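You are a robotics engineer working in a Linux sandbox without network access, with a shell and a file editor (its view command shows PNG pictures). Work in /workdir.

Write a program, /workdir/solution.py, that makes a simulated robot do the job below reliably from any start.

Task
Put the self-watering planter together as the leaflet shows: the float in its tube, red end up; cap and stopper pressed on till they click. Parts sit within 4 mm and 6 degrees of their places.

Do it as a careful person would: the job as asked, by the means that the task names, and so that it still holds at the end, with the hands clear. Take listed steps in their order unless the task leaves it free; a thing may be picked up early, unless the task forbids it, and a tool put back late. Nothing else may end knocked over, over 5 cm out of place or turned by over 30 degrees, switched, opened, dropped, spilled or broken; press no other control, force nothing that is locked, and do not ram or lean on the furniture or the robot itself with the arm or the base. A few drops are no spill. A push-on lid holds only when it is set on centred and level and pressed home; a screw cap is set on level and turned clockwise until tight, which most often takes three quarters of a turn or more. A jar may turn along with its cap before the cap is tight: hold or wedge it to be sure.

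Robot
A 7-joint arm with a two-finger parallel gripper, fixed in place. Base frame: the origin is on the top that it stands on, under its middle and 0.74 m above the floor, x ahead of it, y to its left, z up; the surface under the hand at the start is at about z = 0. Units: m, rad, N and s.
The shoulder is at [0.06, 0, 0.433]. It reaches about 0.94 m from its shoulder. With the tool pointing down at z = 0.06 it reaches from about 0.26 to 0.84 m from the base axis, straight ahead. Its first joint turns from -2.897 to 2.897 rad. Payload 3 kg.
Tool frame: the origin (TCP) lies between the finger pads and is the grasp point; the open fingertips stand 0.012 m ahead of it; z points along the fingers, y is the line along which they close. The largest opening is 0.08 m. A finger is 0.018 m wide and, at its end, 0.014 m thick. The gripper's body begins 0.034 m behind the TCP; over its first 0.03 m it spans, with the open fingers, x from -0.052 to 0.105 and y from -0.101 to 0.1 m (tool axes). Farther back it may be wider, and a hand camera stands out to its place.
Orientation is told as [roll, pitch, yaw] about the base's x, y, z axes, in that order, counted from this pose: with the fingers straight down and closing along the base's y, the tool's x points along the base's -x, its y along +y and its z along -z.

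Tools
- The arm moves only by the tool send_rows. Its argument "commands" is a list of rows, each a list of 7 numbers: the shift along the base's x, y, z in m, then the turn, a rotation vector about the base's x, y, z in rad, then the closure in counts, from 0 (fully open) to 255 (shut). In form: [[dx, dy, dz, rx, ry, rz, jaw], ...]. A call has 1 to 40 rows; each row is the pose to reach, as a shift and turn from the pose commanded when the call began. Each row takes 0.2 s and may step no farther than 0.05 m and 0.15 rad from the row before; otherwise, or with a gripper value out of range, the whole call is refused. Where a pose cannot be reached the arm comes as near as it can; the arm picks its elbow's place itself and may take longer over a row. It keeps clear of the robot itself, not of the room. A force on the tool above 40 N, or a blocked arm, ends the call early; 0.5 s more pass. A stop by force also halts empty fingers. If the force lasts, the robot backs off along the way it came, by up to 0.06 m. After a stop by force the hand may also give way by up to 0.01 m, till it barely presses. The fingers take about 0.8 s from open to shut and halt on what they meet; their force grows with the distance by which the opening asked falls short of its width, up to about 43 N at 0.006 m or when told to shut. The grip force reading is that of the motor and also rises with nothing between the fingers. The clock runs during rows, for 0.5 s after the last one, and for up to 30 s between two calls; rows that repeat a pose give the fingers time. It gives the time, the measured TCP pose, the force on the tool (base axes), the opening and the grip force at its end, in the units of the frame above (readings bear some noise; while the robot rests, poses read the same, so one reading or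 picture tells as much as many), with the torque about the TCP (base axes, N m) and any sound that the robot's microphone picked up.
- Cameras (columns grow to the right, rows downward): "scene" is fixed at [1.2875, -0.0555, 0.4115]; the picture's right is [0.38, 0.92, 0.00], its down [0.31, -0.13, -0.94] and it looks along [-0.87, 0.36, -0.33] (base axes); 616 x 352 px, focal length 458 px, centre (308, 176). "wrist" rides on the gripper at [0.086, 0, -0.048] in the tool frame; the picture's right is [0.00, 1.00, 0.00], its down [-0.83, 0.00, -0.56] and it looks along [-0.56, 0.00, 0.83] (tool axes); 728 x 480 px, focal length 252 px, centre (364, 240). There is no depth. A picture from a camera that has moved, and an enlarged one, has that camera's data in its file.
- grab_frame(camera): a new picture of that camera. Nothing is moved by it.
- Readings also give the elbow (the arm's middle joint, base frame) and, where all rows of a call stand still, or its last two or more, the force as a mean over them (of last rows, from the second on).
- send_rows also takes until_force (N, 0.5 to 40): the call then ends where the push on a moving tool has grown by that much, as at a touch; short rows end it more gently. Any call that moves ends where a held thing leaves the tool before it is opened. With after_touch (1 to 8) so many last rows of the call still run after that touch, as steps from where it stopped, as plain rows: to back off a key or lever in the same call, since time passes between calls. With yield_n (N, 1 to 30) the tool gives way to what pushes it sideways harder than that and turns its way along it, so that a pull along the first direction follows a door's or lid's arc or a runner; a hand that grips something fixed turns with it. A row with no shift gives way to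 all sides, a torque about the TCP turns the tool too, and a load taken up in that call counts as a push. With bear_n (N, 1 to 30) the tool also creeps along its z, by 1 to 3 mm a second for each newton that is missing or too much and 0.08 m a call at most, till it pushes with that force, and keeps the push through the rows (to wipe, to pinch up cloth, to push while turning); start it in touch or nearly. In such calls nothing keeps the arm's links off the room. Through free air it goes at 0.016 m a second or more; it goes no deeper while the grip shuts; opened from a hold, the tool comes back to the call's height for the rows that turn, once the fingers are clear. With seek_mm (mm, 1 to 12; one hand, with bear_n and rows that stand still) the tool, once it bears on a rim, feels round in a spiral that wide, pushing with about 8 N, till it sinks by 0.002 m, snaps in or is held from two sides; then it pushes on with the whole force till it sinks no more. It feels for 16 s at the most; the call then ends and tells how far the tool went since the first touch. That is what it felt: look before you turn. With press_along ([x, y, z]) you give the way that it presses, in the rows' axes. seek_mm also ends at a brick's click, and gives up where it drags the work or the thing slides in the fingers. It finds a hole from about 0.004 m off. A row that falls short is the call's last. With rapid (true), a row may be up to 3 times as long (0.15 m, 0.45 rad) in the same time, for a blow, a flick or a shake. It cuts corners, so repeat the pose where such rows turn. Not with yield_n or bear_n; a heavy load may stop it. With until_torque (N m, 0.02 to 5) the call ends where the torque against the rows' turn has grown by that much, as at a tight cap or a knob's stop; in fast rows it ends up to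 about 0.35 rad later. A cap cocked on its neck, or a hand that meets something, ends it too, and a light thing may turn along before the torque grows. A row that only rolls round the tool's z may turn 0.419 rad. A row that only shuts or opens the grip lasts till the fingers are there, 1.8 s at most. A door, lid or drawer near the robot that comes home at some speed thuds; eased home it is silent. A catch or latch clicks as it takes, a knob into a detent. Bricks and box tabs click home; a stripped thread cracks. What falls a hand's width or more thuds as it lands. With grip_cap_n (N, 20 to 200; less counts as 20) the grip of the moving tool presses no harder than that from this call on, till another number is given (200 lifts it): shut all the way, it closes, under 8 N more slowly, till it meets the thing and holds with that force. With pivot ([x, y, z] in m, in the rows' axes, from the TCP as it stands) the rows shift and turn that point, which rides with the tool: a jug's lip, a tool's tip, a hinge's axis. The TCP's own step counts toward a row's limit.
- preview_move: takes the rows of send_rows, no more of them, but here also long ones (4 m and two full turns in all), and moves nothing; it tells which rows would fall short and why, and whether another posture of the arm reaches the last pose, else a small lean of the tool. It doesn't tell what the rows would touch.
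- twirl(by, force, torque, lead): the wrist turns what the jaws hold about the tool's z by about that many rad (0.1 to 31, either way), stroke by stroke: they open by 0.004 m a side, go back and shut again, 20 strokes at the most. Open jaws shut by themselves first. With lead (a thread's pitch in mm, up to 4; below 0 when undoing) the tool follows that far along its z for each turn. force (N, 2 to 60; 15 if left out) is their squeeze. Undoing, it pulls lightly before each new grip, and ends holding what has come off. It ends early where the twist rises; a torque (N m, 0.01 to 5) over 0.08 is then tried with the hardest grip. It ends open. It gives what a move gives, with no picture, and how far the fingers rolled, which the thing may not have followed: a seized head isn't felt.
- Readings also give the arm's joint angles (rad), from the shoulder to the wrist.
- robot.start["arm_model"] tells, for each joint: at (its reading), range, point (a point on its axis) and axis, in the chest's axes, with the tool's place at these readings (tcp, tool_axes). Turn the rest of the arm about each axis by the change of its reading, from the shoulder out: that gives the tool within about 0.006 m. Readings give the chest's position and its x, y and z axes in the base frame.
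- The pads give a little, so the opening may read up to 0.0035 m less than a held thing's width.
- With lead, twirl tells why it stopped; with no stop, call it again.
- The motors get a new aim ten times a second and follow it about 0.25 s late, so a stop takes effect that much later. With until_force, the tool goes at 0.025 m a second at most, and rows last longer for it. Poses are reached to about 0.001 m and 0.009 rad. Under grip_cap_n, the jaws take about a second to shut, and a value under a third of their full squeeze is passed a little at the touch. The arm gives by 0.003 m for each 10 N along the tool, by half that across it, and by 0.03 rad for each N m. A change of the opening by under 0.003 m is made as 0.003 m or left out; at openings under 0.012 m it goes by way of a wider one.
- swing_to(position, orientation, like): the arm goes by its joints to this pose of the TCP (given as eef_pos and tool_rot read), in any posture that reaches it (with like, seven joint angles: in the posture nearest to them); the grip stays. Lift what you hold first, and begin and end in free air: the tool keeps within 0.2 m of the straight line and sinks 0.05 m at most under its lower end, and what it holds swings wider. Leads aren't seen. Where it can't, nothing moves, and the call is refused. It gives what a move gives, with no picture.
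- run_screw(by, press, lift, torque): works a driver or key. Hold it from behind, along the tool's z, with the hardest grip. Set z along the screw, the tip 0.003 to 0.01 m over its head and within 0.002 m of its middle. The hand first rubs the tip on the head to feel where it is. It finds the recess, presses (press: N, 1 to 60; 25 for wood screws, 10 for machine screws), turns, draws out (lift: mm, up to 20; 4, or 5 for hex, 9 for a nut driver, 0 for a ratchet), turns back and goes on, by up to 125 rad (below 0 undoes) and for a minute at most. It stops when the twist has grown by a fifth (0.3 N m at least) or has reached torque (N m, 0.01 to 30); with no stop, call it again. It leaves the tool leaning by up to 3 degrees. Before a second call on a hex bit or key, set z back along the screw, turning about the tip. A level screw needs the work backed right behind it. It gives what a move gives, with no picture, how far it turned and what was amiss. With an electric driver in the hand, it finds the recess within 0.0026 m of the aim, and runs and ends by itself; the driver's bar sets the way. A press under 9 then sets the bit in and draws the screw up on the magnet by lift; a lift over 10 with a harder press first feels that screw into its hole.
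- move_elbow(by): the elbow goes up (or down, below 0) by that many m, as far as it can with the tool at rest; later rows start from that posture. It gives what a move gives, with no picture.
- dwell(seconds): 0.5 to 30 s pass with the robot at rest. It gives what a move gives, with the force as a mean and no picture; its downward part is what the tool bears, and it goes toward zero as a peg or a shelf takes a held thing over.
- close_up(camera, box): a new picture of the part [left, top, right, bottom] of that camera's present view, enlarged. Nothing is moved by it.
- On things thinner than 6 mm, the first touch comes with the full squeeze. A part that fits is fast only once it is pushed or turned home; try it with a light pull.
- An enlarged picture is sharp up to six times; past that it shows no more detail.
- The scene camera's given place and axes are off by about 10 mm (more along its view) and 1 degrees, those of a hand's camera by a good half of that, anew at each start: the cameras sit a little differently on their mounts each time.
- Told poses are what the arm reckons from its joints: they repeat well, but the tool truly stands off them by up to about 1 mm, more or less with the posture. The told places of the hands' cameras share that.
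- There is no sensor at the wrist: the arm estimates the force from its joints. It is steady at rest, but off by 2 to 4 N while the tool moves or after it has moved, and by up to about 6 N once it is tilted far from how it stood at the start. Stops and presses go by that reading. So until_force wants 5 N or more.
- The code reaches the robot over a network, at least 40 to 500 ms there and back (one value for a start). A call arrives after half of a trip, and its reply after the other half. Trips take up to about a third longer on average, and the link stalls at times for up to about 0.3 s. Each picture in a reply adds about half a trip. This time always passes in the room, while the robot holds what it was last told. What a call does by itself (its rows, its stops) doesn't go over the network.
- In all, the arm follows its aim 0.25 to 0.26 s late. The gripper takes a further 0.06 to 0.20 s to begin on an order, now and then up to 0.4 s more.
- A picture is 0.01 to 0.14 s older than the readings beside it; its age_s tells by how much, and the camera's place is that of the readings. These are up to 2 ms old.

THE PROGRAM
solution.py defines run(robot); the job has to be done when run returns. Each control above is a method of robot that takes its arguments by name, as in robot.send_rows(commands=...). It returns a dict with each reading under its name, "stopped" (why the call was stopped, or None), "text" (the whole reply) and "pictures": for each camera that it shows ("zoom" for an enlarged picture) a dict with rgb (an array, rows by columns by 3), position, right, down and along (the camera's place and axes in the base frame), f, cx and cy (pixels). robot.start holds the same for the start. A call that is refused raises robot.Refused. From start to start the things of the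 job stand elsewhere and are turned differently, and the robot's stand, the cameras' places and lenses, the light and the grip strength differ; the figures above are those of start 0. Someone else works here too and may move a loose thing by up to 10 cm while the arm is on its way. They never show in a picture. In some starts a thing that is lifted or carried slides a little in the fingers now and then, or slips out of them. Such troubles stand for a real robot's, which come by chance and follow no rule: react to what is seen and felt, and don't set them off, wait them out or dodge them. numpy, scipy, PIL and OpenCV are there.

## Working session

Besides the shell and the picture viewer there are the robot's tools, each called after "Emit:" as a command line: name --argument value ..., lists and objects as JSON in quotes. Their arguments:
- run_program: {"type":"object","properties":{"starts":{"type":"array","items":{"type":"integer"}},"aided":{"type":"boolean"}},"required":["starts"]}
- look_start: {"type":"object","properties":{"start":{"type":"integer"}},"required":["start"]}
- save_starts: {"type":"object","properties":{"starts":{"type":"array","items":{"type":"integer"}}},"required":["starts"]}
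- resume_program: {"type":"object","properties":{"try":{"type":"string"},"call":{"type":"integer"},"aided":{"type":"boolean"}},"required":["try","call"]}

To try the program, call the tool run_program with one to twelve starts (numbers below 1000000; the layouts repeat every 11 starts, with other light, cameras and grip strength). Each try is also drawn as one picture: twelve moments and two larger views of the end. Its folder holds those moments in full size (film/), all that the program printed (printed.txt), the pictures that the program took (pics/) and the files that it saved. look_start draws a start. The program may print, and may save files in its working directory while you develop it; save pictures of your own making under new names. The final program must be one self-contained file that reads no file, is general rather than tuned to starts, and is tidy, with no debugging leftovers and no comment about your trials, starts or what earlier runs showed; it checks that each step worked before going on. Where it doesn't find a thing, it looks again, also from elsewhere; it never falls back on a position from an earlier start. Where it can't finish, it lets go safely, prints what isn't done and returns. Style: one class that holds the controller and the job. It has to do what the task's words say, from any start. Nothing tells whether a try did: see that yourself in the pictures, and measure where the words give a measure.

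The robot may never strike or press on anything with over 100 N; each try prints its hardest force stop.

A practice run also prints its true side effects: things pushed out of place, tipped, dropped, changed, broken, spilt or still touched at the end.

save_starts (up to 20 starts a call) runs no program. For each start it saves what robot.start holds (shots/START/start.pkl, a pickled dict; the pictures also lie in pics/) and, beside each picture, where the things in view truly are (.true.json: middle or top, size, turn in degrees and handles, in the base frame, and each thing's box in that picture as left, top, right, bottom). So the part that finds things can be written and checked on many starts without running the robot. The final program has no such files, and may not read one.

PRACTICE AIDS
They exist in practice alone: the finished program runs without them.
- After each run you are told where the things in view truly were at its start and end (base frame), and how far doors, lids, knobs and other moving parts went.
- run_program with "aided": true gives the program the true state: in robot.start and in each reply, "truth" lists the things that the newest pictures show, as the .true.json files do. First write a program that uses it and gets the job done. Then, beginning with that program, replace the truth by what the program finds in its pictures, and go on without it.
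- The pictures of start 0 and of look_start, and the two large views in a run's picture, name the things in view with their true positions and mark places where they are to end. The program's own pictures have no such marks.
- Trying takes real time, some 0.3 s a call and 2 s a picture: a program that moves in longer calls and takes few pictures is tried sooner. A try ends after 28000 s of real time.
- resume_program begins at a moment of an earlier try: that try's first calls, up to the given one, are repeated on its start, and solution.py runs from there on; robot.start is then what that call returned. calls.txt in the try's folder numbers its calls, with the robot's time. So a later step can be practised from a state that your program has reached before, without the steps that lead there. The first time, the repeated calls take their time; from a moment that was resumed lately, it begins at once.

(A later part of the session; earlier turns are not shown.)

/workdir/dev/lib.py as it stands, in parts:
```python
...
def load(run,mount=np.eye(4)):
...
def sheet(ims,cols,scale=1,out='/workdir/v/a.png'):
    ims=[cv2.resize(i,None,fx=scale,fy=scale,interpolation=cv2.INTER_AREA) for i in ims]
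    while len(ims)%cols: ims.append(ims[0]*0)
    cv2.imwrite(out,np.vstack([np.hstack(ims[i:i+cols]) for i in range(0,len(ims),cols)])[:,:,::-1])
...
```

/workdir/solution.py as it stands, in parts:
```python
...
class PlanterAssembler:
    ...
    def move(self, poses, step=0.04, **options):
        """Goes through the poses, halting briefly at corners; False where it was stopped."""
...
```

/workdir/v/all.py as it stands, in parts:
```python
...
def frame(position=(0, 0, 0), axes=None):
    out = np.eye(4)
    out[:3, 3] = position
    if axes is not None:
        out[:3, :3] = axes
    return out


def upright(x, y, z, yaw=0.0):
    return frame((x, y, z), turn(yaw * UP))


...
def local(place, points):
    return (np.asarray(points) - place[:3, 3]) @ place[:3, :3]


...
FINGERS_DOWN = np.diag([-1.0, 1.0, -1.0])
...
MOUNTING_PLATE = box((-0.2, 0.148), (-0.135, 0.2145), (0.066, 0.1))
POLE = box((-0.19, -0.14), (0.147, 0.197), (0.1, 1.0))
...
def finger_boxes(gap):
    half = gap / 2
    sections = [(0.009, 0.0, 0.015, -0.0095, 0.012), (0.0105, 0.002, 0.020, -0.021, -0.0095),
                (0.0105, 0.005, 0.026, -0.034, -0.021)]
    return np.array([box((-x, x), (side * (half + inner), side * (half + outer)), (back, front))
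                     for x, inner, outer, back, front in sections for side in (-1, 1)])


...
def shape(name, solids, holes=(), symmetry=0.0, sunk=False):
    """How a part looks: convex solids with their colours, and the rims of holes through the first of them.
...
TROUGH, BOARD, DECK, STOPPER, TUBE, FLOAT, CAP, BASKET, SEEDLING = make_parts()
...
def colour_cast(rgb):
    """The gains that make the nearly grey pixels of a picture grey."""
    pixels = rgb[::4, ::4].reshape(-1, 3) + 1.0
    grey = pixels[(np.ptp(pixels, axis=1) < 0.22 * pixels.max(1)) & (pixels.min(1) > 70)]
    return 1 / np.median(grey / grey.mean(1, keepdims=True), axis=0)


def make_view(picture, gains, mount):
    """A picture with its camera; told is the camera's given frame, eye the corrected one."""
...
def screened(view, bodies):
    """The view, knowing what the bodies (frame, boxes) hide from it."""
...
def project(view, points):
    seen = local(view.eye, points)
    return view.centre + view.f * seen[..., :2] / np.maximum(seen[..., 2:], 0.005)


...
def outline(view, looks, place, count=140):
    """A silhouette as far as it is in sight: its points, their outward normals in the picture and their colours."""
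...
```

```bash
cd /workdir; cut -c1-150 runs/012_start0/trace.txt | sed -n 200,444p | sed 's/send_//; s/ q \[.*\]//' 
```

```text
study #356 0.3s [-1.1, -8.1, 6.7]
   #358 t483  [0.646 0.217 0.202] [-2.88  0.4  -0.01] gap 0.0801 F [-1.2, 0.0, -2.8]   
study #359 0.4s [-1.0, -2.8, 7.2]
survey #359 5.7s 
   trough@[0.443 0.28  0.035] err[ 0.4 -1.8  0. ] dyaw-0.4 tilt0.0/0
   deck@[0.131 0.299 0.012] err[ 0.  -0.5  0.1] dyaw-0.1 tilt0.0/0
   stopper@[0.835 0.234 0.021] err[-0.  -1.3 -0. ] tilt0.0/0
   cap@[0.77  0.234 0.016] err[ 0.2 -1.2  0. ] tilt0.0/0
   float@[0.705 0.234 0.053] err[ 0.2 -1.3  0. ] tilt0.0/0
   board@[0.735 0.279 0.018] err[ 0.2 -1.3  0. ] dyaw0.0 tilt0.0/0
   tube@[0.645 0.234 0.061] err[-0.1 -1.2  0. ] tilt0.0/0
   basket@[0.635 0.314 0.032] err[ 0.2 -1.1  0. ] tilt0.0/0
   basket@[0.707 0.314 0.032] err[ 0.2 -1.  -0. ] tilt0.0/0
   seedling@[0.776 0.314 0.056] err[ 0.7 -0.9 -0. ] dyaw-0.3 tilt0.0/0
   seedling@[0.839 0.314 0.056] err[ 0.8 -1.2 -0. ] dyaw-1.0 tilt0.0/0
find #359 5.7s (True, 'deck@[0.131 0.299 0.012] err[ 0.  -0.5  0.1] dyaw-0.1 tilt0.0/0')
plan #360 7.6s ('deck', (array([0.131, 0.299, 0.02 , 4.214, 0.   , 0.   ]), 0.048, array([0., 0., 1.]), np.float64(1.47)))
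   #361 t494  [0.646 0.217 0.202] [-2.88  0.4  -0.01] gap 0.0479 F [-1.2, 0.0, -2.7]   
   #362 t500  [0.131 0.298 0.074] [-2.07  0.   -0.01] gap 0.0479 F [-0.1, -0.2, -1.1]   
refresh #363 0.0s ['deck']
   #364 t502  [0.132 0.298 0.074] [-2.07  0.   -0.01] gap 0.0479 F [-0.6, 0.8, -1.1]   
   #365 t506  [0.132 0.298 0.02 ] [-2.07  0.   -0.  ] gap 0.0479 F [0.3, 1.6, -0.6] 8  
between_fingers #366 0.1s (np.True_, 'deck@[0.133 0.298 0.012] err[ 1.6 -1.1  0.1] dyaw0.1 tilt0.0/0')
   #367 t509  [0.132 0.298 0.02 ] [-2.07  0.   -0.  ] gap 0.0292 F [0.5, 1.6, -0.4]   
   #368 t513  [0.133 0.313 0.144] [-2.07  0.   -0.  ] gap 0.0292 F [-0.8, 0.5, -2.3]   
pick #368 7.8s (True, 'deck')
   #370 t518  [0.443 0.28  0.119] [-2.46 -0.   -0.  ] gap 0.0292 F [-0.8, 0.2, -3.0]   
sight_load #371 0.0s ('deck@[0.444 0.28  0.113] err[ 1.4 -0.4  0.8] dyaw0.3 tilt0.2/0', np.float64(0.72))
sight_carrier #371 0.0s (True, 'trough@[0.443 0.28  0.035] err[ 0.4 -1.8  0. ] dyaw-0.4 tilt0.0/0')
   #372 t520  [0.443 0.281 0.093] [-2.46 -0.   -0.  ] gap 0.0292 F [-1.3, 1.0, -3.0]   
   #373 t523  [0.442 0.281 0.078] [-2.46 -0.   -0.  ] gap 0.0292 F [-0.2, 0.6, -0.9] 6  stopped in row 7: 
   #374 t525  [0.442 0.281 0.078] [-2.46 -0.   -0.  ] gap 0.0372 F [-0.3, 1.0, -0.9]   
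   #375 t527  [0.442 0.28  0.148] [-2.46 -0.   -0.  ] gap 0.0372 F [-0.4, 0.8, -1.8]   
insert #375 0.2s (True, False)
sight_carrier #376 0.0s (True, 'trough@[0.443 0.28  0.035] err[ 0.4 -1.8  0. ] dyaw-0.4 tilt0.0/0')
inspect #376 0.1s (np.True_, 'deck@[0.443 0.28  0.071] err[ 1.  -1.2  0.8] dyaw-0.3 tilt0.0/0', array([-0.4, -0.4,  0.8]))
plan #377 3.0s ('stopper', (array([ 0.835,  0.234,  0.034,  1.178, -0.42 ,  0.   ]), 0.049, array([0., 0., 1.]), np.float64(5.04)))
   #378 t533  [0.442 0.28  0.147] [-2.46 -0.   -0.  ] gap 0.0483 F [-0.5, 0.8, -1.8]   
   #379 t539  [0.79  0.248 0.147] [ 1.47 -0.38  0.  ] gap 0.0483 F [-1.2, 1.5, -1.7]   
   #380 t542  [0.835 0.234 0.089] [ 1.18 -0.42  0.  ] gap 0.0483 F [0.7, 0.9, -1.8]   
refresh #381 0.1s ['stopper', 'cap', 'basket', 'seedling', 'seedling']
   #382 t544  [0.834 0.233 0.089] [ 1.18 -0.42  0.  ] gap 0.0483 F [0.5, 0.4, -1.7]   
   #383 t548  [0.835 0.233 0.034] [ 1.18 -0.42  0.  ] gap 0.0483 F [-1.1, 1.0, -1.3] 8  
between_fingers #384 0.1s (np.True_, 'stopper@[0.834 0.233 0.021] err[-0.7 -2.  -0. ] tilt0.0/0')
   #385 t550  [0.835 0.233 0.034] [ 1.18 -0.42  0.  ] gap 0.0286 F [-1.0, 1.0, -1.3]   
   #386 t552  [0.834 0.233 0.074] [ 1.18 -0.42  0.  ] gap 0.0286 F [-1.2, 0.9, -1.5]   
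pick #386 3.2s (True, 'stopper')
   #388 t558  [0.443 0.28  0.138] [ 0.95 -0.42 -0.  ] gap 0.0286 F [0.0, 0.7, 0.3]   
sight_load #389 0.0s ('stopper@[0.444 0.281 0.125] err[-1.1 -1.1 -0.2] tilt0.8/0', np.float64(0.91))
sight_carrier #389 0.0s (True, 'deck@[0.442 0.279 0.071] err[-0.1 -1.6  1. ] dyaw-0.4 tilt0.0/0')
   #390 t560  [0.441 0.278 0.114] [ 0.95 -0.43  0.  ] gap 0.0286 F [-0.6, 0.2, -0.8]   
   #391 t563  [0.441 0.278 0.099] [ 0.95 -0.43  0.  ] gap 0.0286 F [-2.0, 0.8, -1.3] 6  stopped in row 7: 
   #392 t565  [0.441 0.278 0.099] [ 0.95 -0.43  0.  ] gap 0.0286 F [-2.3, 0.8, -1.9] 12  stopped in row 7:
   #393 t568  [0.441 0.279 0.097] [ 0.94 -0.44 -0.  ] gap 0.0286 F [-2.0, 0.9, -1.4] 20 snap stopped in ro
   #394 t569  [0.441 0.278 0.098] [ 0.94 -0.44 -0.  ] gap 0.0376 F [-1.4, 1.9, -1.9]   
   #395 t572  [0.441 0.278 0.168] [ 0.94 -0.44 -0.  ] gap 0.0376 F [-0.5, 0.3, -1.0]   
insert #395 0.8s (True, True)
sight_carrier #396 0.0s (True, 'deck@[0.442 0.279 0.071] err[-0.9 -1.8  1. ] dyaw-0.4 tilt0.0/0')
inspect #396 0.1s (np.True_, 'stopper@[0.442 0.279 0.084] err[-0.8 -1.6 -0.1] tilt0.0/0', array([ 0.1,  0.2, -2. ]))
plan #397 15.2s ('tube', (array([0.645, 0.234, 0.1  , 0.916, 0.   , 0.   ]), 0.04, array([0., 0., 1.]), np.float64(0.93)))
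   #398 t590  [0.441 0.278 0.168] [ 0.94 -0.44 -0.  ] gap 0.0406 F [-0.5, 0.4, -0.8]   
   #399 t593  [0.644 0.233 0.155] [0.92 0.   0.  ] gap 0.0406 F [0.6, -0.3, -2.1]   
refresh #400 0.1s ['cap', 'float', 'board', 'tube', 'basket', 'basket', 'seedling']
   #401 t595  [0.644 0.233 0.155] [0.92 0.   0.  ] gap 0.0406 F [0.6, -0.3, -2.1]   
   #402 t599  [0.644 0.233 0.1  ] [0.92 0.   0.  ] gap 0.0406 F [-1.5, 1.4, -1.5] 8  
between_fingers #403 0.1s (np.True_, 'tube@[0.645 0.234 0.061] err[ 0.1 -1.4  0. ] tilt0.0/0')
   #404 t601  [0.644 0.233 0.1  ] [0.92 0.   0.  ] gap 0.0224 F [-1.5, 1.4, -1.6]   
   #405 t603  [0.645 0.233 0.14 ] [0.92 0.   0.  ] gap 0.0224 F [-0.3, -1.0, -2.2]   
pick #405 15.4s (True, 'tube')
   #407 t607  [0.55  0.281 0.185] [0.94 0.01 0.  ] gap 0.0224 F [1.2, 1.2, -1.3]   
sight_load #408 0.0s ('tube@[0.55  0.282 0.146] err[-0.2 -1.3  0.4] tilt0.5/1', np.float64(0.21))
sight_carrier #408 0.0s (True, 'deck@[0.443 0.28  0.071] err[-0.4 -1.2  1.1] dyaw-0.5 tilt0.0/0')
   #409 t609  [0.55  0.283 0.16 ] [0.94 0.02 0.  ] gap 0.0224 F [-1.1, 0.9, -2.0]   
   #410 t615  [0.551 0.283 0.101] [0.94 0.02 0.  ] gap 0.0224 F [-0.3, -0.4, 0.0] 6  stopped in row 22: th
   #411 t616  [0.551 0.283 0.101] [0.94 0.02 0.  ] gap 0.0296 F [-0.3, -0.1, -0.4]   
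   #412 t619  [0.551 0.282 0.171] [0.94 0.02 0.  ] gap 0.0296 F [-0.1, 1.0, -1.7]   
insert #412 0.5s (True, False)
sight_carrier #413 0.0s (True, 'deck@[0.443 0.28  0.071] err[-0.3 -1.3  1.1] dyaw-0.4 tilt0.0/0')
inspect #413 0.1s (np.True_, 'tube@[0.552 0.285 0.062] err[ 1.5  0.5 -0. ] tilt0.0/0', array([ 1.9,  2.7, -1.1]))
plan #414 24.2s ('float', (array([ 0.705,  0.234,  0.094,  0.916, -0.12 ,  0.   ]), 0.03, array([0., 0., 1.]), np.float64(1.08)))
   #415 t645  [0.551 0.282 0.171] [0.94 0.02 0.  ] gap 0.0296 F [-0.1, 1.0, -1.7]   
   #416 t648  [0.705 0.233 0.149] [ 0.91 -0.12 -0.  ] gap 0.0296 F [-0.5, 0.9, -1.4]   
refresh #417 0.1s ['cap', 'float', 'board', 'basket', 'basket', 'seedling']
   #418 t650  [0.705 0.235 0.149] [ 0.91 -0.12 -0.  ] gap 0.0296 F [-0.5, 1.6, -0.9]   
   #419 t654  [0.706 0.234 0.094] [ 0.91 -0.12 -0.  ] gap 0.0296 F [-0.1, 1.6, -0.8] 8  
between_fingers #420 0.1s (np.True_, 'float@[0.706 0.234 0.053] err[ 0.8 -0.8  0. ] tilt0.0/0')
   #421 t656  [0.706 0.234 0.094] [ 0.91 -0.12 -0.  ] gap 0.0105 F [-0.1, 1.7, -0.8]   
   #422 t658  [0.705 0.234 0.134] [ 0.91 -0.12 -0.  ] gap 0.0105 F [-1.8, 2.0, -2.2]   
pick #422 24.4s (True, 'float')
   #424 t663  [0.552 0.285 0.229] [ 1.07 -0.12  0.  ] gap 0.0105 F [0.1, 0.1, -1.2]   
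sight_load #425 0.0s ('float@[0.553 0.287 0.187] err[ 1.7  0.6 -1. ] tilt0.3/0', np.float64(0.96))
sight_carrier #425 0.0s (True, 'tube@[0.552 0.285 0.062] err[ 0.9 -0.2 -0.1] tilt0.0/0')
   #426 t665  [0.551 0.284 0.205] [ 1.08 -0.13 -0.  ] gap 0.0105 F [-1.8, 0.7, 0.2]   
   #427 t672  [0.551 0.283 0.13 ] [ 1.08 -0.13 -0.  ] gap 0.0105 F [0.5, 0.5, -0.6] 6  
   #428 t673  [0.551 0.283 0.13 ] [ 1.08 -0.13 -0.  ] gap 0.0196 F [0.5, 0.4, -0.5]   
   #429 t676  [0.551 0.283 0.2  ] [ 1.08 -0.13 -0.  ] gap 0.0196 F [-1.0, 1.0, -3.0]   
insert #429 1.2s (True, False)
sight_carrier #430 0.0s (True, 'tube@[0.552 0.285 0.062] err[ 1.2  0.5 -0.1] tilt0.0/0')
inspect #430 0.1s (np.True_, 'float@[0.552 0.284 0.056] err[ 0.6 -0.3 -2. ] tilt0.0/0', array([-0.6, -1.8, -1.9]))
plan #431 6.8s ('cap', (array([ 0.77 ,  0.233,  0.026,  0.916, -0.22 ,  0.   ]), 0.039, array([0., 0., 1.]), np.float64(3.44)))
   #432 t685  [0.551 0.283 0.2  ] [ 1.08 -0.13 -0.  ] gap 0.0394 F [-1.0, 1.0, -3.1]   
   #433 t689  [0.77  0.233 0.081] [ 0.92 -0.22 -0.  ] gap 0.0394 F [0.0, 1.5, -1.2]   
refresh #434 0.0s ['cap', 'board', 'basket', 'seedling', 'seedling']
   #435 t691  [0.77  0.233 0.081] [ 0.92 -0.22 -0.  ] gap 0.0394 F [-0.2, 1.6, -1.1]   
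   #436 t694  [0.769 0.233 0.025] [ 0.92 -0.22 -0.  ] gap 0.0394 F [0.1, 1.0, -0.3] 8  
between_fingers #437 0.0s (np.True_, 'cap@[0.77  0.233 0.016] err[-0.3 -1.7  0. ] tilt0.0/0')
   #438 t696  [0.769 0.233 0.025] [ 0.92 -0.22 -0.  ] gap 0.0291 F [0.1, 1.0, -0.4]   
   #439 t698  [0.769 0.233 0.066] [ 0.92 -0.22 -0.  ] gap 0.0291 F [-1.5, 1.8, -3.1]   
pick #439 7.0s (True, 'cap')
   #441 t703  [0.552 0.285 0.161] [ 0.94 -0.22  0.  ] gap 0.0291 F [-0.7, 0.5, -1.1]   
sight_load #442 0.0s ('cap@[0.552 0.285 0.151] err[-0.7 -2.   0.3] tilt0.2/0', np.float64(0.53))
sight_carrier #442 0.0s (True, 'tube@[0.551 0.284 0.061] err[ 0.3 -1.  -0.8] tilt0.0/0')
   #443 t706  [0.551 0.284 0.135] [ 0.94 -0.22  0.  ] gap 0.0291 F [-0.5, -0.3, -1.5]   
   #444 t707  [0.551 0.285 0.129] [ 0.94 -0.22  0.  ] gap 0.0291 F [-0.9, -0.9, -1.3] 6  stopped in row 4:
   #445 t709  [0.551 0.284 0.149] [ 0.95 -0.22  0.  ] gap 0.0291 F [-1.5, 1.2, -2.0]   
   #447 t712  [0.551 0.284 0.159] [ 0.95 -0.22  0.  ] gap 0.0291 F [-0.4, 0.8, -2.9]   
sight_load #448 0.0s ('cap@[0.551 0.284 0.15 ] err[-0.8 -2.1  0.4] tilt0.0/0', np.float64(0.54))
sight_carrier #448 0.0s (True, 'tube@[0.551 0.285 0.061] err[ 0.3 -0.3 -1.1] tilt0.0/0')
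   #449 t714  [0.551 0.286 0.134] [ 0.95 -0.22  0.  ] gap 0.0291 F [-2.3, 1.0, -0.3]   
   #450 t716  [0.551 0.285 0.13 ] [ 0.95 -0.22  0.  ] gap 0.0291 F [-1.8, 1.3, -1.2] 6  stopped in row 4: 
   #451 t718  [0.55  0.285 0.149] [ 0.94 -0.22 -0.  ] gap 0.0291 F [-1.3, 1.2, -2.1]   
   #453 t720  [0.551 0.285 0.16 ] [ 0.94 -0.22 -0.  ] gap 0.0291 F [-1.9, 1.2, -1.9]   
sight_load #454 0.0s ('cap@[0.553 0.288 0.146] err[ 2.3  1.3 -4.1] tilt14.6/3', np.float64(0.9))
sight_carrier #454 0.0s (True, 'tube@[0.551 0.284 0.061] err[ 0.4 -0.6 -1.1] tilt0.0/0')
   #455 t723  [0.548 0.279 0.138] [ 0.94 -0.48 -0.01] gap 0.0291 F [-2.3, 1.5, -0.3]   
   #456 t725  [0.549 0.279 0.122] [ 0.94 -0.48 -0.01] gap 0.0291 F [-2.2, 1.0, 5.1] 6  
   #457 t727  [0.549 0.28  0.12 ] [ 0.94 -0.48 -0.01] gap 0.0291 F [-2.4, 1.8, 9.9] 12 snap 
   #458 t729  [0.549 0.28  0.12 ] [ 0.94 -0.47 -0.  ] gap 0.0371 F [-1.9, 0.3, -0.7]   
   #459 t732  [0.549 0.279 0.185] [ 0.94 -0.47 -0.  ] gap 0.0371 F [0.3, 1.8, -1.2]   
insert #459 1.4s (True, True)
sight_carrier #460 0.0s (True, 'tube@[0.553 0.285 0.061] err[ 0.1 -0.2 -1. ] tilt0.0/0')
inspect #460 0.1s (np.True_, 'cap@[0.553 0.283 0.111] err[-0.5 -1.6 -0.2] tilt0.0/0', array([-0.6, -1.4,  0.8]))
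plan #461 15.3s ('basket', (array([ 0.635,  0.314,  0.06 , -0.262, -0.12 ,  0.   ]), 0.076, array([0., 0., 1.]), np.float64(1.19)))
   #462 t750  [0.549 0.279 0.185] [ 0.94 -0.47 -0.  ] gap 0.076 F [0.2, 1.9, -1.3]   
   #463 t755  [0.636 0.314 0.116] [-0.26 -0.12 -0.  ] gap 0.076 F [0.0, -0.5, -1.5]   
refresh #464 0.0s ['board', 'basket', 'basket', 'seedling', 'seedling']
   #465 t757  [0.636 0.314 0.116] [-0.26 -0.12 -0.  ] gap 0.076 F [-0.2, 0.1, -1.6]   
   #466 t761  [0.636 0.314 0.061] [-0.26 -0.12 -0.  ] gap 0.076 F [-1.4, 1.3, -0.6] 8  
between_fingers #467 0.0s (np.True_, 'basket@[0.636 0.314 0.032] err[ 1.  -1.1  0. ] tilt0.0/0')
   #468 t764  [0.636 0.313 0.061] [-0.26 -0.12 -0.  ] gap 0.0551 F [-1.4, 1.2, -0.5]   
   #469 t766  [0.636 0.313 0.1  ] [-0.26 -0.12 -0.  ] gap 0.0551 F [-0.2, 1.2, -0.6]   
pick #469 15.4s (True, 'basket')
   #471 t771  [0.498 0.281 0.145] [-0.76 -0.12 -0.01] gap 0.0551 F [-1.0, 0.3, -1.2]   
sight_load #472 0.0s ('basket@[0.498 0.282 0.117] err[ 1.  -1.1  1. ] tilt1.2/0', np.float64(0.81))
sight_carrier #472 0.0s (True, 'deck@[0.445 0.282 0.071] err[ 0.3 -0.4  1.4] dyaw-0.4 tilt0.0/0')
   #473 t773  [0.501 0.283 0.121] [-0.76 -0.14 -0.01] gap 0.0551 F [-0.3, 0.4, -1.3]   
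   #474 t778  [0.501 0.283 0.08 ] [-0.76 -0.14 -0.01] gap 0.0551 F [-1.5, 1.0, -0.7] 6  stopped in row 16:
   #475 t779  [0.501 0.283 0.08 ] [-0.76 -0.14 -0.01] gap 0.0651 F [-1.4, 1.0, -0.9]   
   #476 t782  [0.501 0.283 0.15 ] [-0.76 -0.14 -0.01] gap 0.0651 F [-0.5, 0.6, -0.2]   
insert #476 0.7s (True, False)
sight_carrier #477 0.0s (True, 'deck@[0.445 0.282 0.071] err[ 0.4 -0.4  1.5] dyaw-0.5 tilt0.0/0')
inspect #477 0.1s (np.True_, 'basket@[0.502 0.283 0.051] err[ 0.8 -1.7 -0.3] tilt0.0/0', array([ 0.5,  0.2, -1.8]))
plan #478 11.3s ('basket', (array([ 0.708,  0.314,  0.06 ,  0.   , -0.12 ,  0.   ]), 0.076, array([0., 0., 1.]), np.float64(1.2)))
   #479 t796  [0.501 0.283 0.149] [-0.76 -0.14 -0.01] gap 0.0762 F [-0.5, 0.6, -0.3]   
   #480 t799  [0.708 0.313 0.115] [-0.   -0.12  0.  ] gap 0.0762 F [-0.3, 1.1, -1.9]   
refresh #481 0.0s ['board', 'basket', 'seedling']
   #482 t801  [0.707 0.314 0.115] [-0.   -0.12  0.  ] gap 0.0762 F [-0.4, 1.2, -2.4]   
   #483 t805  [0.707 0.314 0.06 ] [-0.   -0.12  0.  ] gap 0.0762 F [-1.3, 0.8, -2.0] 8  
between_fingers #484 0.1s (np.True_, 'basket@[0.707 0.314 0.032] err[ 0.5 -0.9 -0. ] tilt0.0/0')
   #485 t808  [0.707 0.314 0.06 ] [-0.   -0.12  0.  ] gap 0.057 F [-1.4, 0.8, -2.0]   
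   #486 t810  [0.707 0.314 0.1  ] [-0.   -0.12  0.  ] gap 0.057 F [-0.4, 1.1, -1.8]   
pick #486 11.5s (True, 'basket')
   #488 t816  [0.389 0.28  0.145] [-0.76 -0.12 -0.  ] gap 0.057 F [0.0, 1.5, -3.0]   
sight_load #489 0.0s ('basket@[0.39  0.28  0.118] err[ 0.6 -0.2  0.6] tilt1.2/0', np.float64(0.72))
sight_carrier #489 0.0s (True, 'deck@[0.445 0.282 0.072] err[ 0.1 -0.3  1.6] dyaw-0.4 tilt0.0/0')
   #490 t819  [0.388 0.281 0.12 ] [-0.76 -0.14 -0.  ] gap 0.057 F [-0.8, 0.7, -1.0]   
   #491 t823  [0.389 0.28  0.079] [-0.76 -0.14 -0.  ] gap 0.057 F [-0.7, 1.7, -1.4] 6  stopped in row 16: 
   #492 t824  [0.389 0.28  0.079] [-0.76 -0.14 -0.  ] gap 0.0649 F [-0.7, 1.9, -2.0]   
   #493 t827  [0.389 0.28  0.149] [-0.76 -0.14 -0.  ] gap 0.0649 F [-1.2, 1.7, -2.0]   
insert #493 0.7s (True, False)
sight_carrier #494 0.0s (True, 'deck@[0.445 0.281 0.072] err[ 0.1 -0.7  1.7] dyaw-0.5 tilt0.0/0')
inspect #494 0.1s (np.True_, 'basket@[0.389 0.28  0.051] err[ 1.  -1.3  0.2] tilt0.0/0', array([-0.1, -0.2, -1.5]))
plan #495 0.7s ('seedling', (array([0.774, 0.314, 0.059, 3.068, 0.82 , 0.   ]), 0.054, array([-0.729,  0.054,  0.682]), np.float64(1.46)))
   #496 t830  [0.389 0.28  0.149] [-0.76 -0.14 -0.  ] gap 0.0549 F [-1.2, 1.6, -1.9]   
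   #497 t836  [0.581 0.321 0.149] [ 1.44  0.41 -0.  ] gap 0.0549 F [-1.2, 1.3, -1.6]   
   #498 t842  [0.734 0.317 0.096] [3.07 0.82 0.  ] gap 0.0549 F [-0.9, 1.0, -1.7]   
refresh #499 0.0s ['board', 'seedling']
   #501 t846  [0.715 0.314 0.172] [-3.14  0.4   0.  ] gap 0.0549 F [-1.3, 1.9, -0.9]   
refresh #502 0.0s ['board', 'seedling', 'seedling']
find #502 0.3s (True, 'seedling@[0.776 0.314 0.056] err[ 1.  -1.4 -0. ] dyaw0.4 tilt0.0/0')
plan #503 0.7s ('seedling', (array([0.773, 0.314, 0.059, 3.148, 0.82 , 0.   ]), 0.054, array([-0.731, -0.005,  0.682]), np.float64(1.07)))
   #504 t849  [0.716 0.314 0.172] [ 3.14  0.4  -0.  ] gap 0.0549 F [-1.5, 2.2, -0.9]   
   #505 t852  [0.733 0.314 0.096] [ 3.14  0.82 -0.  ] gap 0.0549 F [-0.5, 2.0, -1.2]   
refresh #506 0.0s ['board', 'seedling']
   #508 t856  [0.715 0.313 0.172] [-3.14  0.4   0.  ] gap 0.0549 F [0.2, -0.1, -1.5]   
refresh #509 0.0s ['board', 'seedling', 'seedling']
find #509 0.3s (True, 'seedling@[0.776 0.314 0.056] err[ 0.8 -1.3 -0. ] dyaw0.4 tilt0.0/0')
plan #510 0.7s ('seedling', (array([0.773, 0.314, 0.059, 3.148, 0.82 , 0.   ]), 0.054, array([-0.731, -0.004,  0.682]), np.float64(1.07)))
   #511 t859  [0.715 0.314 0.172] [-3.14  0.4   0.  ] gap 0.0549 F [0.2, -0.1, -1.5]   
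   #512 t862  [0.732 0.314 0.096] [-3.14  0.82 -0.  ] gap 0.0549 F [-1.3, 0.2, -1.0]   
refresh #513 0.0s ['board', 'seedling']
   #515 t866  [0.714 0.313 0.171] [ 3.14  0.4  -0.  ] gap 0.0549 F [0.8, 1.0, -1.1]   
refresh #516 0.0s ['board', 'seedling', 'seedling']
find #516 0.3s (True, 'seedling@[0.776 0.314 0.056] err[ 0.9 -1.3 -0. ] dyaw0.3 tilt0.0/0')
plan #517 0.7s ('seedling', (array([0.773, 0.314, 0.059, 3.147, 0.82 , 0.   ]), 0.054, array([-0.731, -0.004,  0.682]), np.float64(1.07)))
   #518 t869  [0.714 0.314 0.171] [ 3.14  0.4  -0.  ] gap 0.0549 F [0.8, 1.0, -1.1]   
   #519 t872  [0.733 0.314 0.096] [-3.14  0.82  0.  ] gap 0.0549 F [0.4, 1.8, -3.1]   
refresh #520 0.0s ['board', 'seedling']
   #522 t876  [0.715 0.314 0.172] [-3.14  0.4   0.  ] gap 0.0549 F [-1.9, 0.2, -0.7]   
refresh #523 0.0s ['board', 'seedling', 'seedling']
find #523 0.3s (True, 'seedling@[0.776 0.314 0.056] err[ 1.  -1.4 -0. ] dyaw0.3 tilt0.0/0')
pick #523 4.3s (False, 'seedling')
plan #523 0.2s ('seedling', None)
pick #523 0.2s (False, 'seedling')
plan #524 0.7s ('seedling', (array([0.773, 0.314, 0.059, 3.147, 0.82 , 0.   ]), 0.054, array([-0.731, -0.004,  0.682]), np.float64(1.07)))
   #525 t880  [0.715 0.314 0.172] [-3.14  0.4   0.  ] gap 0.0549 F [-1.9, 0.2, -0.7]   
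   #526 t883  [0.732 0.314 0.096] [-3.14  0.82 -0.  ] gap 0.0549 F [-1.2, 1.2, -1.7]   
refresh #527 0.0s ['board', 'seedling', 'seedling']
   #528 t885  [0.734 0.315 0.097] [-3.14  0.83 -0.  ] gap 0.0549 F [-1.6, 0.6, -1.9]   
   #529 t888  [0.773 0.315 0.059] [-3.14  0.82 -0.  ] gap 0.0549 F [-0.5, 1.6, -2.0] 8  
between_fingers #530 0.1s (np.True_, 'seedling@[0.777 0.314 0.056] err[ 1.5 -0.7 -0. ] dyaw-0.1 tilt0.0/0')
   #531 t891  [0.773 0.315 0.059] [-3.14  0.82  0.  ] gap 0.0354 F [-0.5, 1.6, -2.0]   
   #532 t893  [0.773 0.315 0.099] [-3.14  0.82 -0.  ] gap 0.0354 F [-0.4, 0.9, -2.3]   
pick #532 0.8s (True, 'seedling')
   #534 t898  [0.498 0.283 0.153] [-3.1   0.82  0.  ] gap 0.0354 F [-1.2, 0.6, -1.4]   
sight_load #535 0.0s ('seedling@[0.501 0.282 0.151] err[ 1.  -1.7 -0.5] dyaw-0.4 tilt0.2/0', np.float64(0.64))
sight_carrier #535 0.0s (True, 'basket@[0.501 0.283 0.051] err[ 0.2 -1.8 -0.1] tilt0.0/0')
   #536 t901  [0.499 0.284 0.129] [-3.11  0.82 -0.  ] gap 0.0354 F [0.4, -0.1, -0.2]   
   #537 t903  [0.499 0.284 0.109] [-3.11  0.82 -0.  ] gap 0.0354 F [-1.0, 1.1, -0.4] 6  
   #538 t905  [0.499 0.284 0.109] [-3.11  0.82 -0.  ] gap 0.0433 F [-1.0, 1.0, -0.2]   
   #539 t908  [0.447 0.282 0.156] [-3.11  0.82 -0.  ] gap 0.0433 F [-0.5, 0.1, -0.8]   
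insert #539 0.3s (True, False)
sight_carrier #540 0.0s (True, 'basket@[0.502 0.283 0.051] err[ 1.4 -1.7 -0.1] tilt0.0/0')
inspect #540 0.1s (np.False_, 'seedling@[0.499 0.282 0.078] err[-2.1 -1.4 -0.6] dyaw56.9 tilt0.0/0', array([-3.6, -1.6, -0.5]))
plan #541 0.6s ('seedling', (array([0.838, 0.314, 0.059, 3.117, 0.82 , 0.   ]), 0.054, array([-0.731,  0.018,  0.682]), np.float64(2.4)))
   #542 t911  [0.447 0.282 0.157] [-3.11  0.82 -0.  ] gap 0.0542 F [-1.0, 0.3, -1.2]   
   #543 t915  [0.798 0.315 0.097] [ 3.11  0.82 -0.  ] gap 0.0542 F [0.2, 1.8, -1.3]   
refresh #544 0.0s ['board', 'seedling']
   #545 t917  [0.796 0.315 0.097] [ 3.11  0.82 -0.  ] gap 0.0542 F [-0.2, 1.5, -1.3]   
   #546 t920  [0.836 0.314 0.059] [ 3.11  0.82 -0.  ] gap 0.0542 F [-1.2, 2.1, -1.3] 8  
between_fingers #547 0.1s (np.True_, 'seedling@[0.839 0.314 0.056] err[ 1.1 -1.1 -0. ] dyaw0.2 tilt0.0/0')
   #548 t922  [0.836 0.314 0.059] [ 3.11  0.82 -0.  ] gap 0.0354 F [-1.2, 2.1, -1.3]   
   #549 t925  [0.836 0.314 0.099] [ 3.11  0.82 -0.  ] gap 0.0354 F [-0.3, 1.2, -1.5]   
pick #549 0.7s (True, 'seedling')
   #551 t931  [0.386 0.28  0.154] [3.14 0.82 0.  ] gap 0.0348 F [-0.3, 0.3, -1.2]   
sight_load #552 0.0s ('seedling@[0.389 0.278 0.148] err[ 0.8 -2.8 -1.9] dyaw-1.4 tilt5.9/6', np.float64(0.53))
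sight_carrier #552 0.0s (True, 'basket@[0.388 0.279 0.051] err[ 0.4 -1.2  0.2] tilt0.0/0')
   #553 t934  [0.385 0.281 0.132] [ 3.14  0.92 -0.  ] gap 0.0348 F [-1.1, 0.9, -1.5]   
   #554 t938  [0.385 0.28  0.094] [ 3.14  0.92 -0.  ] gap 0.0348 F [-0.4, 1.7, -0.5] 6  
   #555 t939  [0.385 0.28  0.094] [ 3.14  0.92 -0.  ] gap 0.0439 F [-0.4, 1.7, -0.2]   
   #556 t942  [0.334 0.28  0.142] [ 3.14  0.92 -0.  ] gap 0.0439 F [1.4, 0.8, -1.2]   
insert #556 0.4s (True, False)
sight_carrier #557 0.0s (True, 'basket@[0.388 0.279 0.051] err[ 0.9 -1.   0.1] tilt0.0/0')
inspect #557 0.1s (np.False_, 'seedling@[0.389 0.28  0.079] err[ 1.4 -1.   0.4] dyaw-0.5 tilt0.0/0', array([1.5, 0.9, 0.4]))
   #559 t946  [0.383 0.282 0.283] [ 3.14  0.4  -0.  ] gap 0.0439 F [-1.5, 0.8, -2.2]   
```

```bash
cd /workdir; cat > dev/room.py <<'E'

import pickle
def run(robot):
    A=PlanterAssembler(robot); out=[]
    turned = robot.start.get('truth') and 0
    for pose in [(0.45,0.0,0.3,1.57,-0.5,0),(0.45,0.0,0.35,1.57,-1.0,0),(0.55,0.0,0.35,1.57,-1.0,0),(0.55,-0.1,0.45,1.57,-1.2,0),(0.6,-0.1,0.45,2.2,-1.1,0)]:
        ok=A.move([np.array(pose)])
        r=robot.grab_frame(camera='wrist'); out.append(r['pictures']['wrist']); print(ok,A.pose.round(2))
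    pickle.dump(out,open('room.pkl','wb'))
E
cat src/*.py dev/room.py > solution.py
```

```text
(no output)
```

Emit:
run_program --starts '[0]'

```text
start 0: the program ran to its end; ended at 17 s after 10 calls; force stops 0; side effects: none; picture: runs/013_start0/film.png
truly, at the start (base frame, m): planter trough middle [0.443, 0.282, 0.035], turned 2.0 degrees; planter deck middle [0.131, 0.299, 0.012], turned 24.0 degrees; gauge tube middle [0.645, 0.235, 0.061], turned 0.0 degrees; gauge float middle [0.705, 0.235, 0.053], turned 0.0 degrees; net basket middle [0.635, 0.315, 0.032], turned 0.0 degrees; seedling plug middle [0.775, 0.315, 0.056], turned 0.0 degrees; net basket middle [0.707, 0.315, 0.032], turned 0.0 degrees; seedling plug middle [0.838, 0.315, 0.056], turned 0.0 degrees; filler stopper middle [0.835, 0.235, 0.021], turned 0.0 degrees; gauge cap middle [0.77, 0.235, 0.016], turned 0.0 degrees; seedling board middle [0.735, 0.28, 0.018], turned 0.0 degrees
truly, at the end (base frame, m): planter trough middle [0.443, 0.282, 0.035], turned 2.0 degrees; planter deck middle [0.131, 0.299, 0.012], turned 24.0 degrees; gauge tube middle [0.645, 0.235, 0.061], turned 0.0 degrees; gauge float middle [0.705, 0.235, 0.053], turned 0.0 degrees; net basket middle [0.635, 0.315, 0.032], turned 0.0 degrees; seedling plug middle [0.775, 0.315, 0.056], turned 0.0 degrees; net basket middle [0.707, 0.315, 0.032], turned 0.0 degrees; seedling plug middle [0.838, 0.315, 0.056], turned 0.0 degrees; filler stopper middle [0.835, 0.235, 0.021], turned 0.0 degrees; gauge cap middle [0.77, 0.235, 0.016], turned 0.0 degrees
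True [ 0.45  0.    0.3   1.57 -0.5   0.  ]
True [ 0.45  0.    0.35  1.57 -1.    0.  ]
True [ 0.55  0.    0.35  1.57 -1.    0.  ]
True [ 0.55 -0.1   0.45  1.57 -1.2   0.  ]
True [ 0.6  -0.1   0.45  2.2  -1.1   0.  ]
```

```bash
cd /workdir; cat > dev/t5.py <<'E'
exec(open('/workdir/dev/lib.py').read())
P=pickle.load(open(sys.argv[1],'rb'))
sheet([p['rgb'] for p in P[1:5]],2,1)
for p in P: print(np.round(p['position'],3),np.round(p['along'],2))
E
python3 dev/t5.py runs/013_start0/room.pkl
```

```text
[ 0.45  -0.098  0.301] [ 0.    0.89 -0.46]
[ 0.45  -0.087  0.304] [0.   1.   0.03]
[ 0.55  -0.086  0.304] [0.   1.   0.03]
[ 0.55  -0.176  0.388] [-0.    0.97  0.23]
[ 0.648 -0.166  0.396] [-0.58  0.8   0.13]
```

View /workdir/v/a.png

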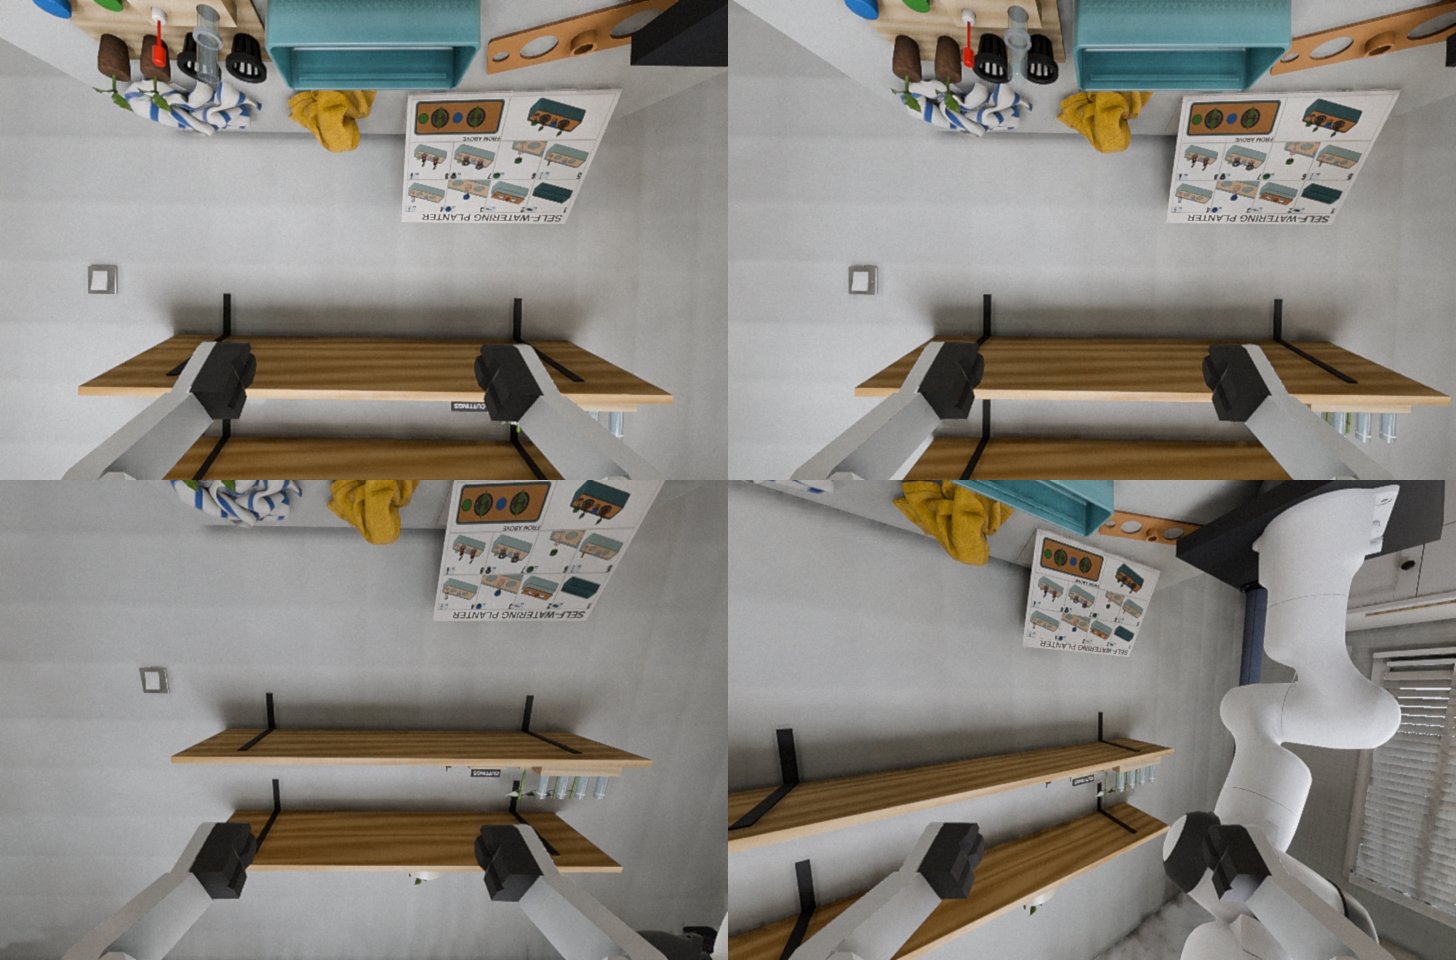

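```bash
cd /workdir; cat > dev/lib.py <<'E'
import pickle,glob,sys,time,os,json
src=''.join(open(f).read() for f in sorted(glob.glob('/workdir/src/*.py')))
exec(compile(src,'/workdir/v/all.py','exec'),globals()); open('/workdir/v/all.py','w').write(src)
np.set_printoptions(precision=3,suppress=True,linewidth=170)
NAMES={'planter trough':TROUGH,'planter deck':DECK,'filler stopper':STOPPER,'gauge tube':TUBE,'gauge float':FLOAT,'gauge cap':CAP,'net basket':BASKET,'seedling plug':SEEDLING,'seedling board':BOARD}
PARTS={p.name:p for p in NAMES.values()}
def load(run,mount=None,tags=None):
    L=pickle.load(open(glob.glob(f'/workdir/runs/{run}*/log.pkl')[0],'rb')); out={}; gains=None
    for e in L:
        p=e['pics'].get('zoom') or e['pics'].get('wrist')
        if p is None or 'scene' in e['pics']: continue
        if gains is None: gains=colour_cast(p['rgb'])
        if tags and e['tag'] not in tags: continue
        if isinstance(p['rgb'],bytes): p['rgb']=cv2.imdecode(np.frombuffer(p['rgb'],'u1'),1)
        T=frame(e['pos'],Rotation.from_euler('xyz',e['rot']).as_matrix()@FINGERS_DOWN)
        v=screened(make_view(p,e.get('gains',gains),e['mount'] if mount is None else mount),[(T,finger_boxes(e['gap'])),(np.eye(4),[MOUNTING_PLATE,POLE])]); v.truth=e['truth']; v.tool=T; v.gap=e['gap']; v.e=e
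        tag=e['tag']
        while tag in out: tag+="'"
        out[tag]=v
    return out
def true_places(v,part):
    return [upright(t['centre'][0],t['centre'][1],t['foot_top_z'][0],np.radians(t['yaw'])) for t in v.truth if NAMES.get(t['name']) is part]
def draw(v,items,im=None):
    im=np.ascontiguousarray(np.clip(v.rgb,0,255).astype('u1')) if im is None else im
    for part,place in items:
        for u in project(v,outline(v,part,place).points): cv2.circle(im,tuple(np.round(u*16).astype(int).tolist()),int(10*v.grain),(255,0,255),-1,cv2.LINE_AA,4)
    return im
def fit(i,w=728,h=480):
    s=min(w/i.shape[1],h/i.shape[0]); i=cv2.resize(i,None,fx=s,fy=s,interpolation=cv2.INTER_AREA)[:h,:w]; o=np.zeros((h,w,3),'u1'); o[:i.shape[0],:i.shape[1]]=i; return o
def sheet(ims,cols,scale=1,out='/workdir/v/a.png'):
    ims=[fit(i,int(728*scale),int(480*scale)) for i in ims]
    while len(ims)%cols: ims.append(ims[0]*0)
    cv2.imwrite(out,np.vstack([np.hstack(ims[i:i+cols]) for i in range(0,len(ims),cols)])[:,:,::-1])
E
cat > dev/show.py <<'E'
exec(open('/workdir/dev/lib.py').read())
# show.py run cols scale call...   (outlines as believed before the picture)
run,cols,scale=sys.argv[1],int(sys.argv[2]),float(sys.argv[3]); tags=['c'+t for t in sys.argv[4:]]
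V=load(run,tags=tags); ims=[]
for t in tags:
    v=V[t]; e=v.e
    items=[(PARTS[n],p) for n,p in e['places'] if p is not None and n!='board' and local(v.eye,p[:3,3])[2]>0.03]
    if e['held']: items.append((PARTS[e['held']],v.tool@e['grasp']))
    im=draw(v,[] if os.environ.get('RAW') else items); cv2.putText(im,t,(5,25),0,0.8,(255,0,0),2); ims.append(im)
sheet(ims,cols,scale)
E
python3 dev/show.py 012 3 0.7 442 448 454 499 535 540 552 557 408
```

```text
(no output)
```

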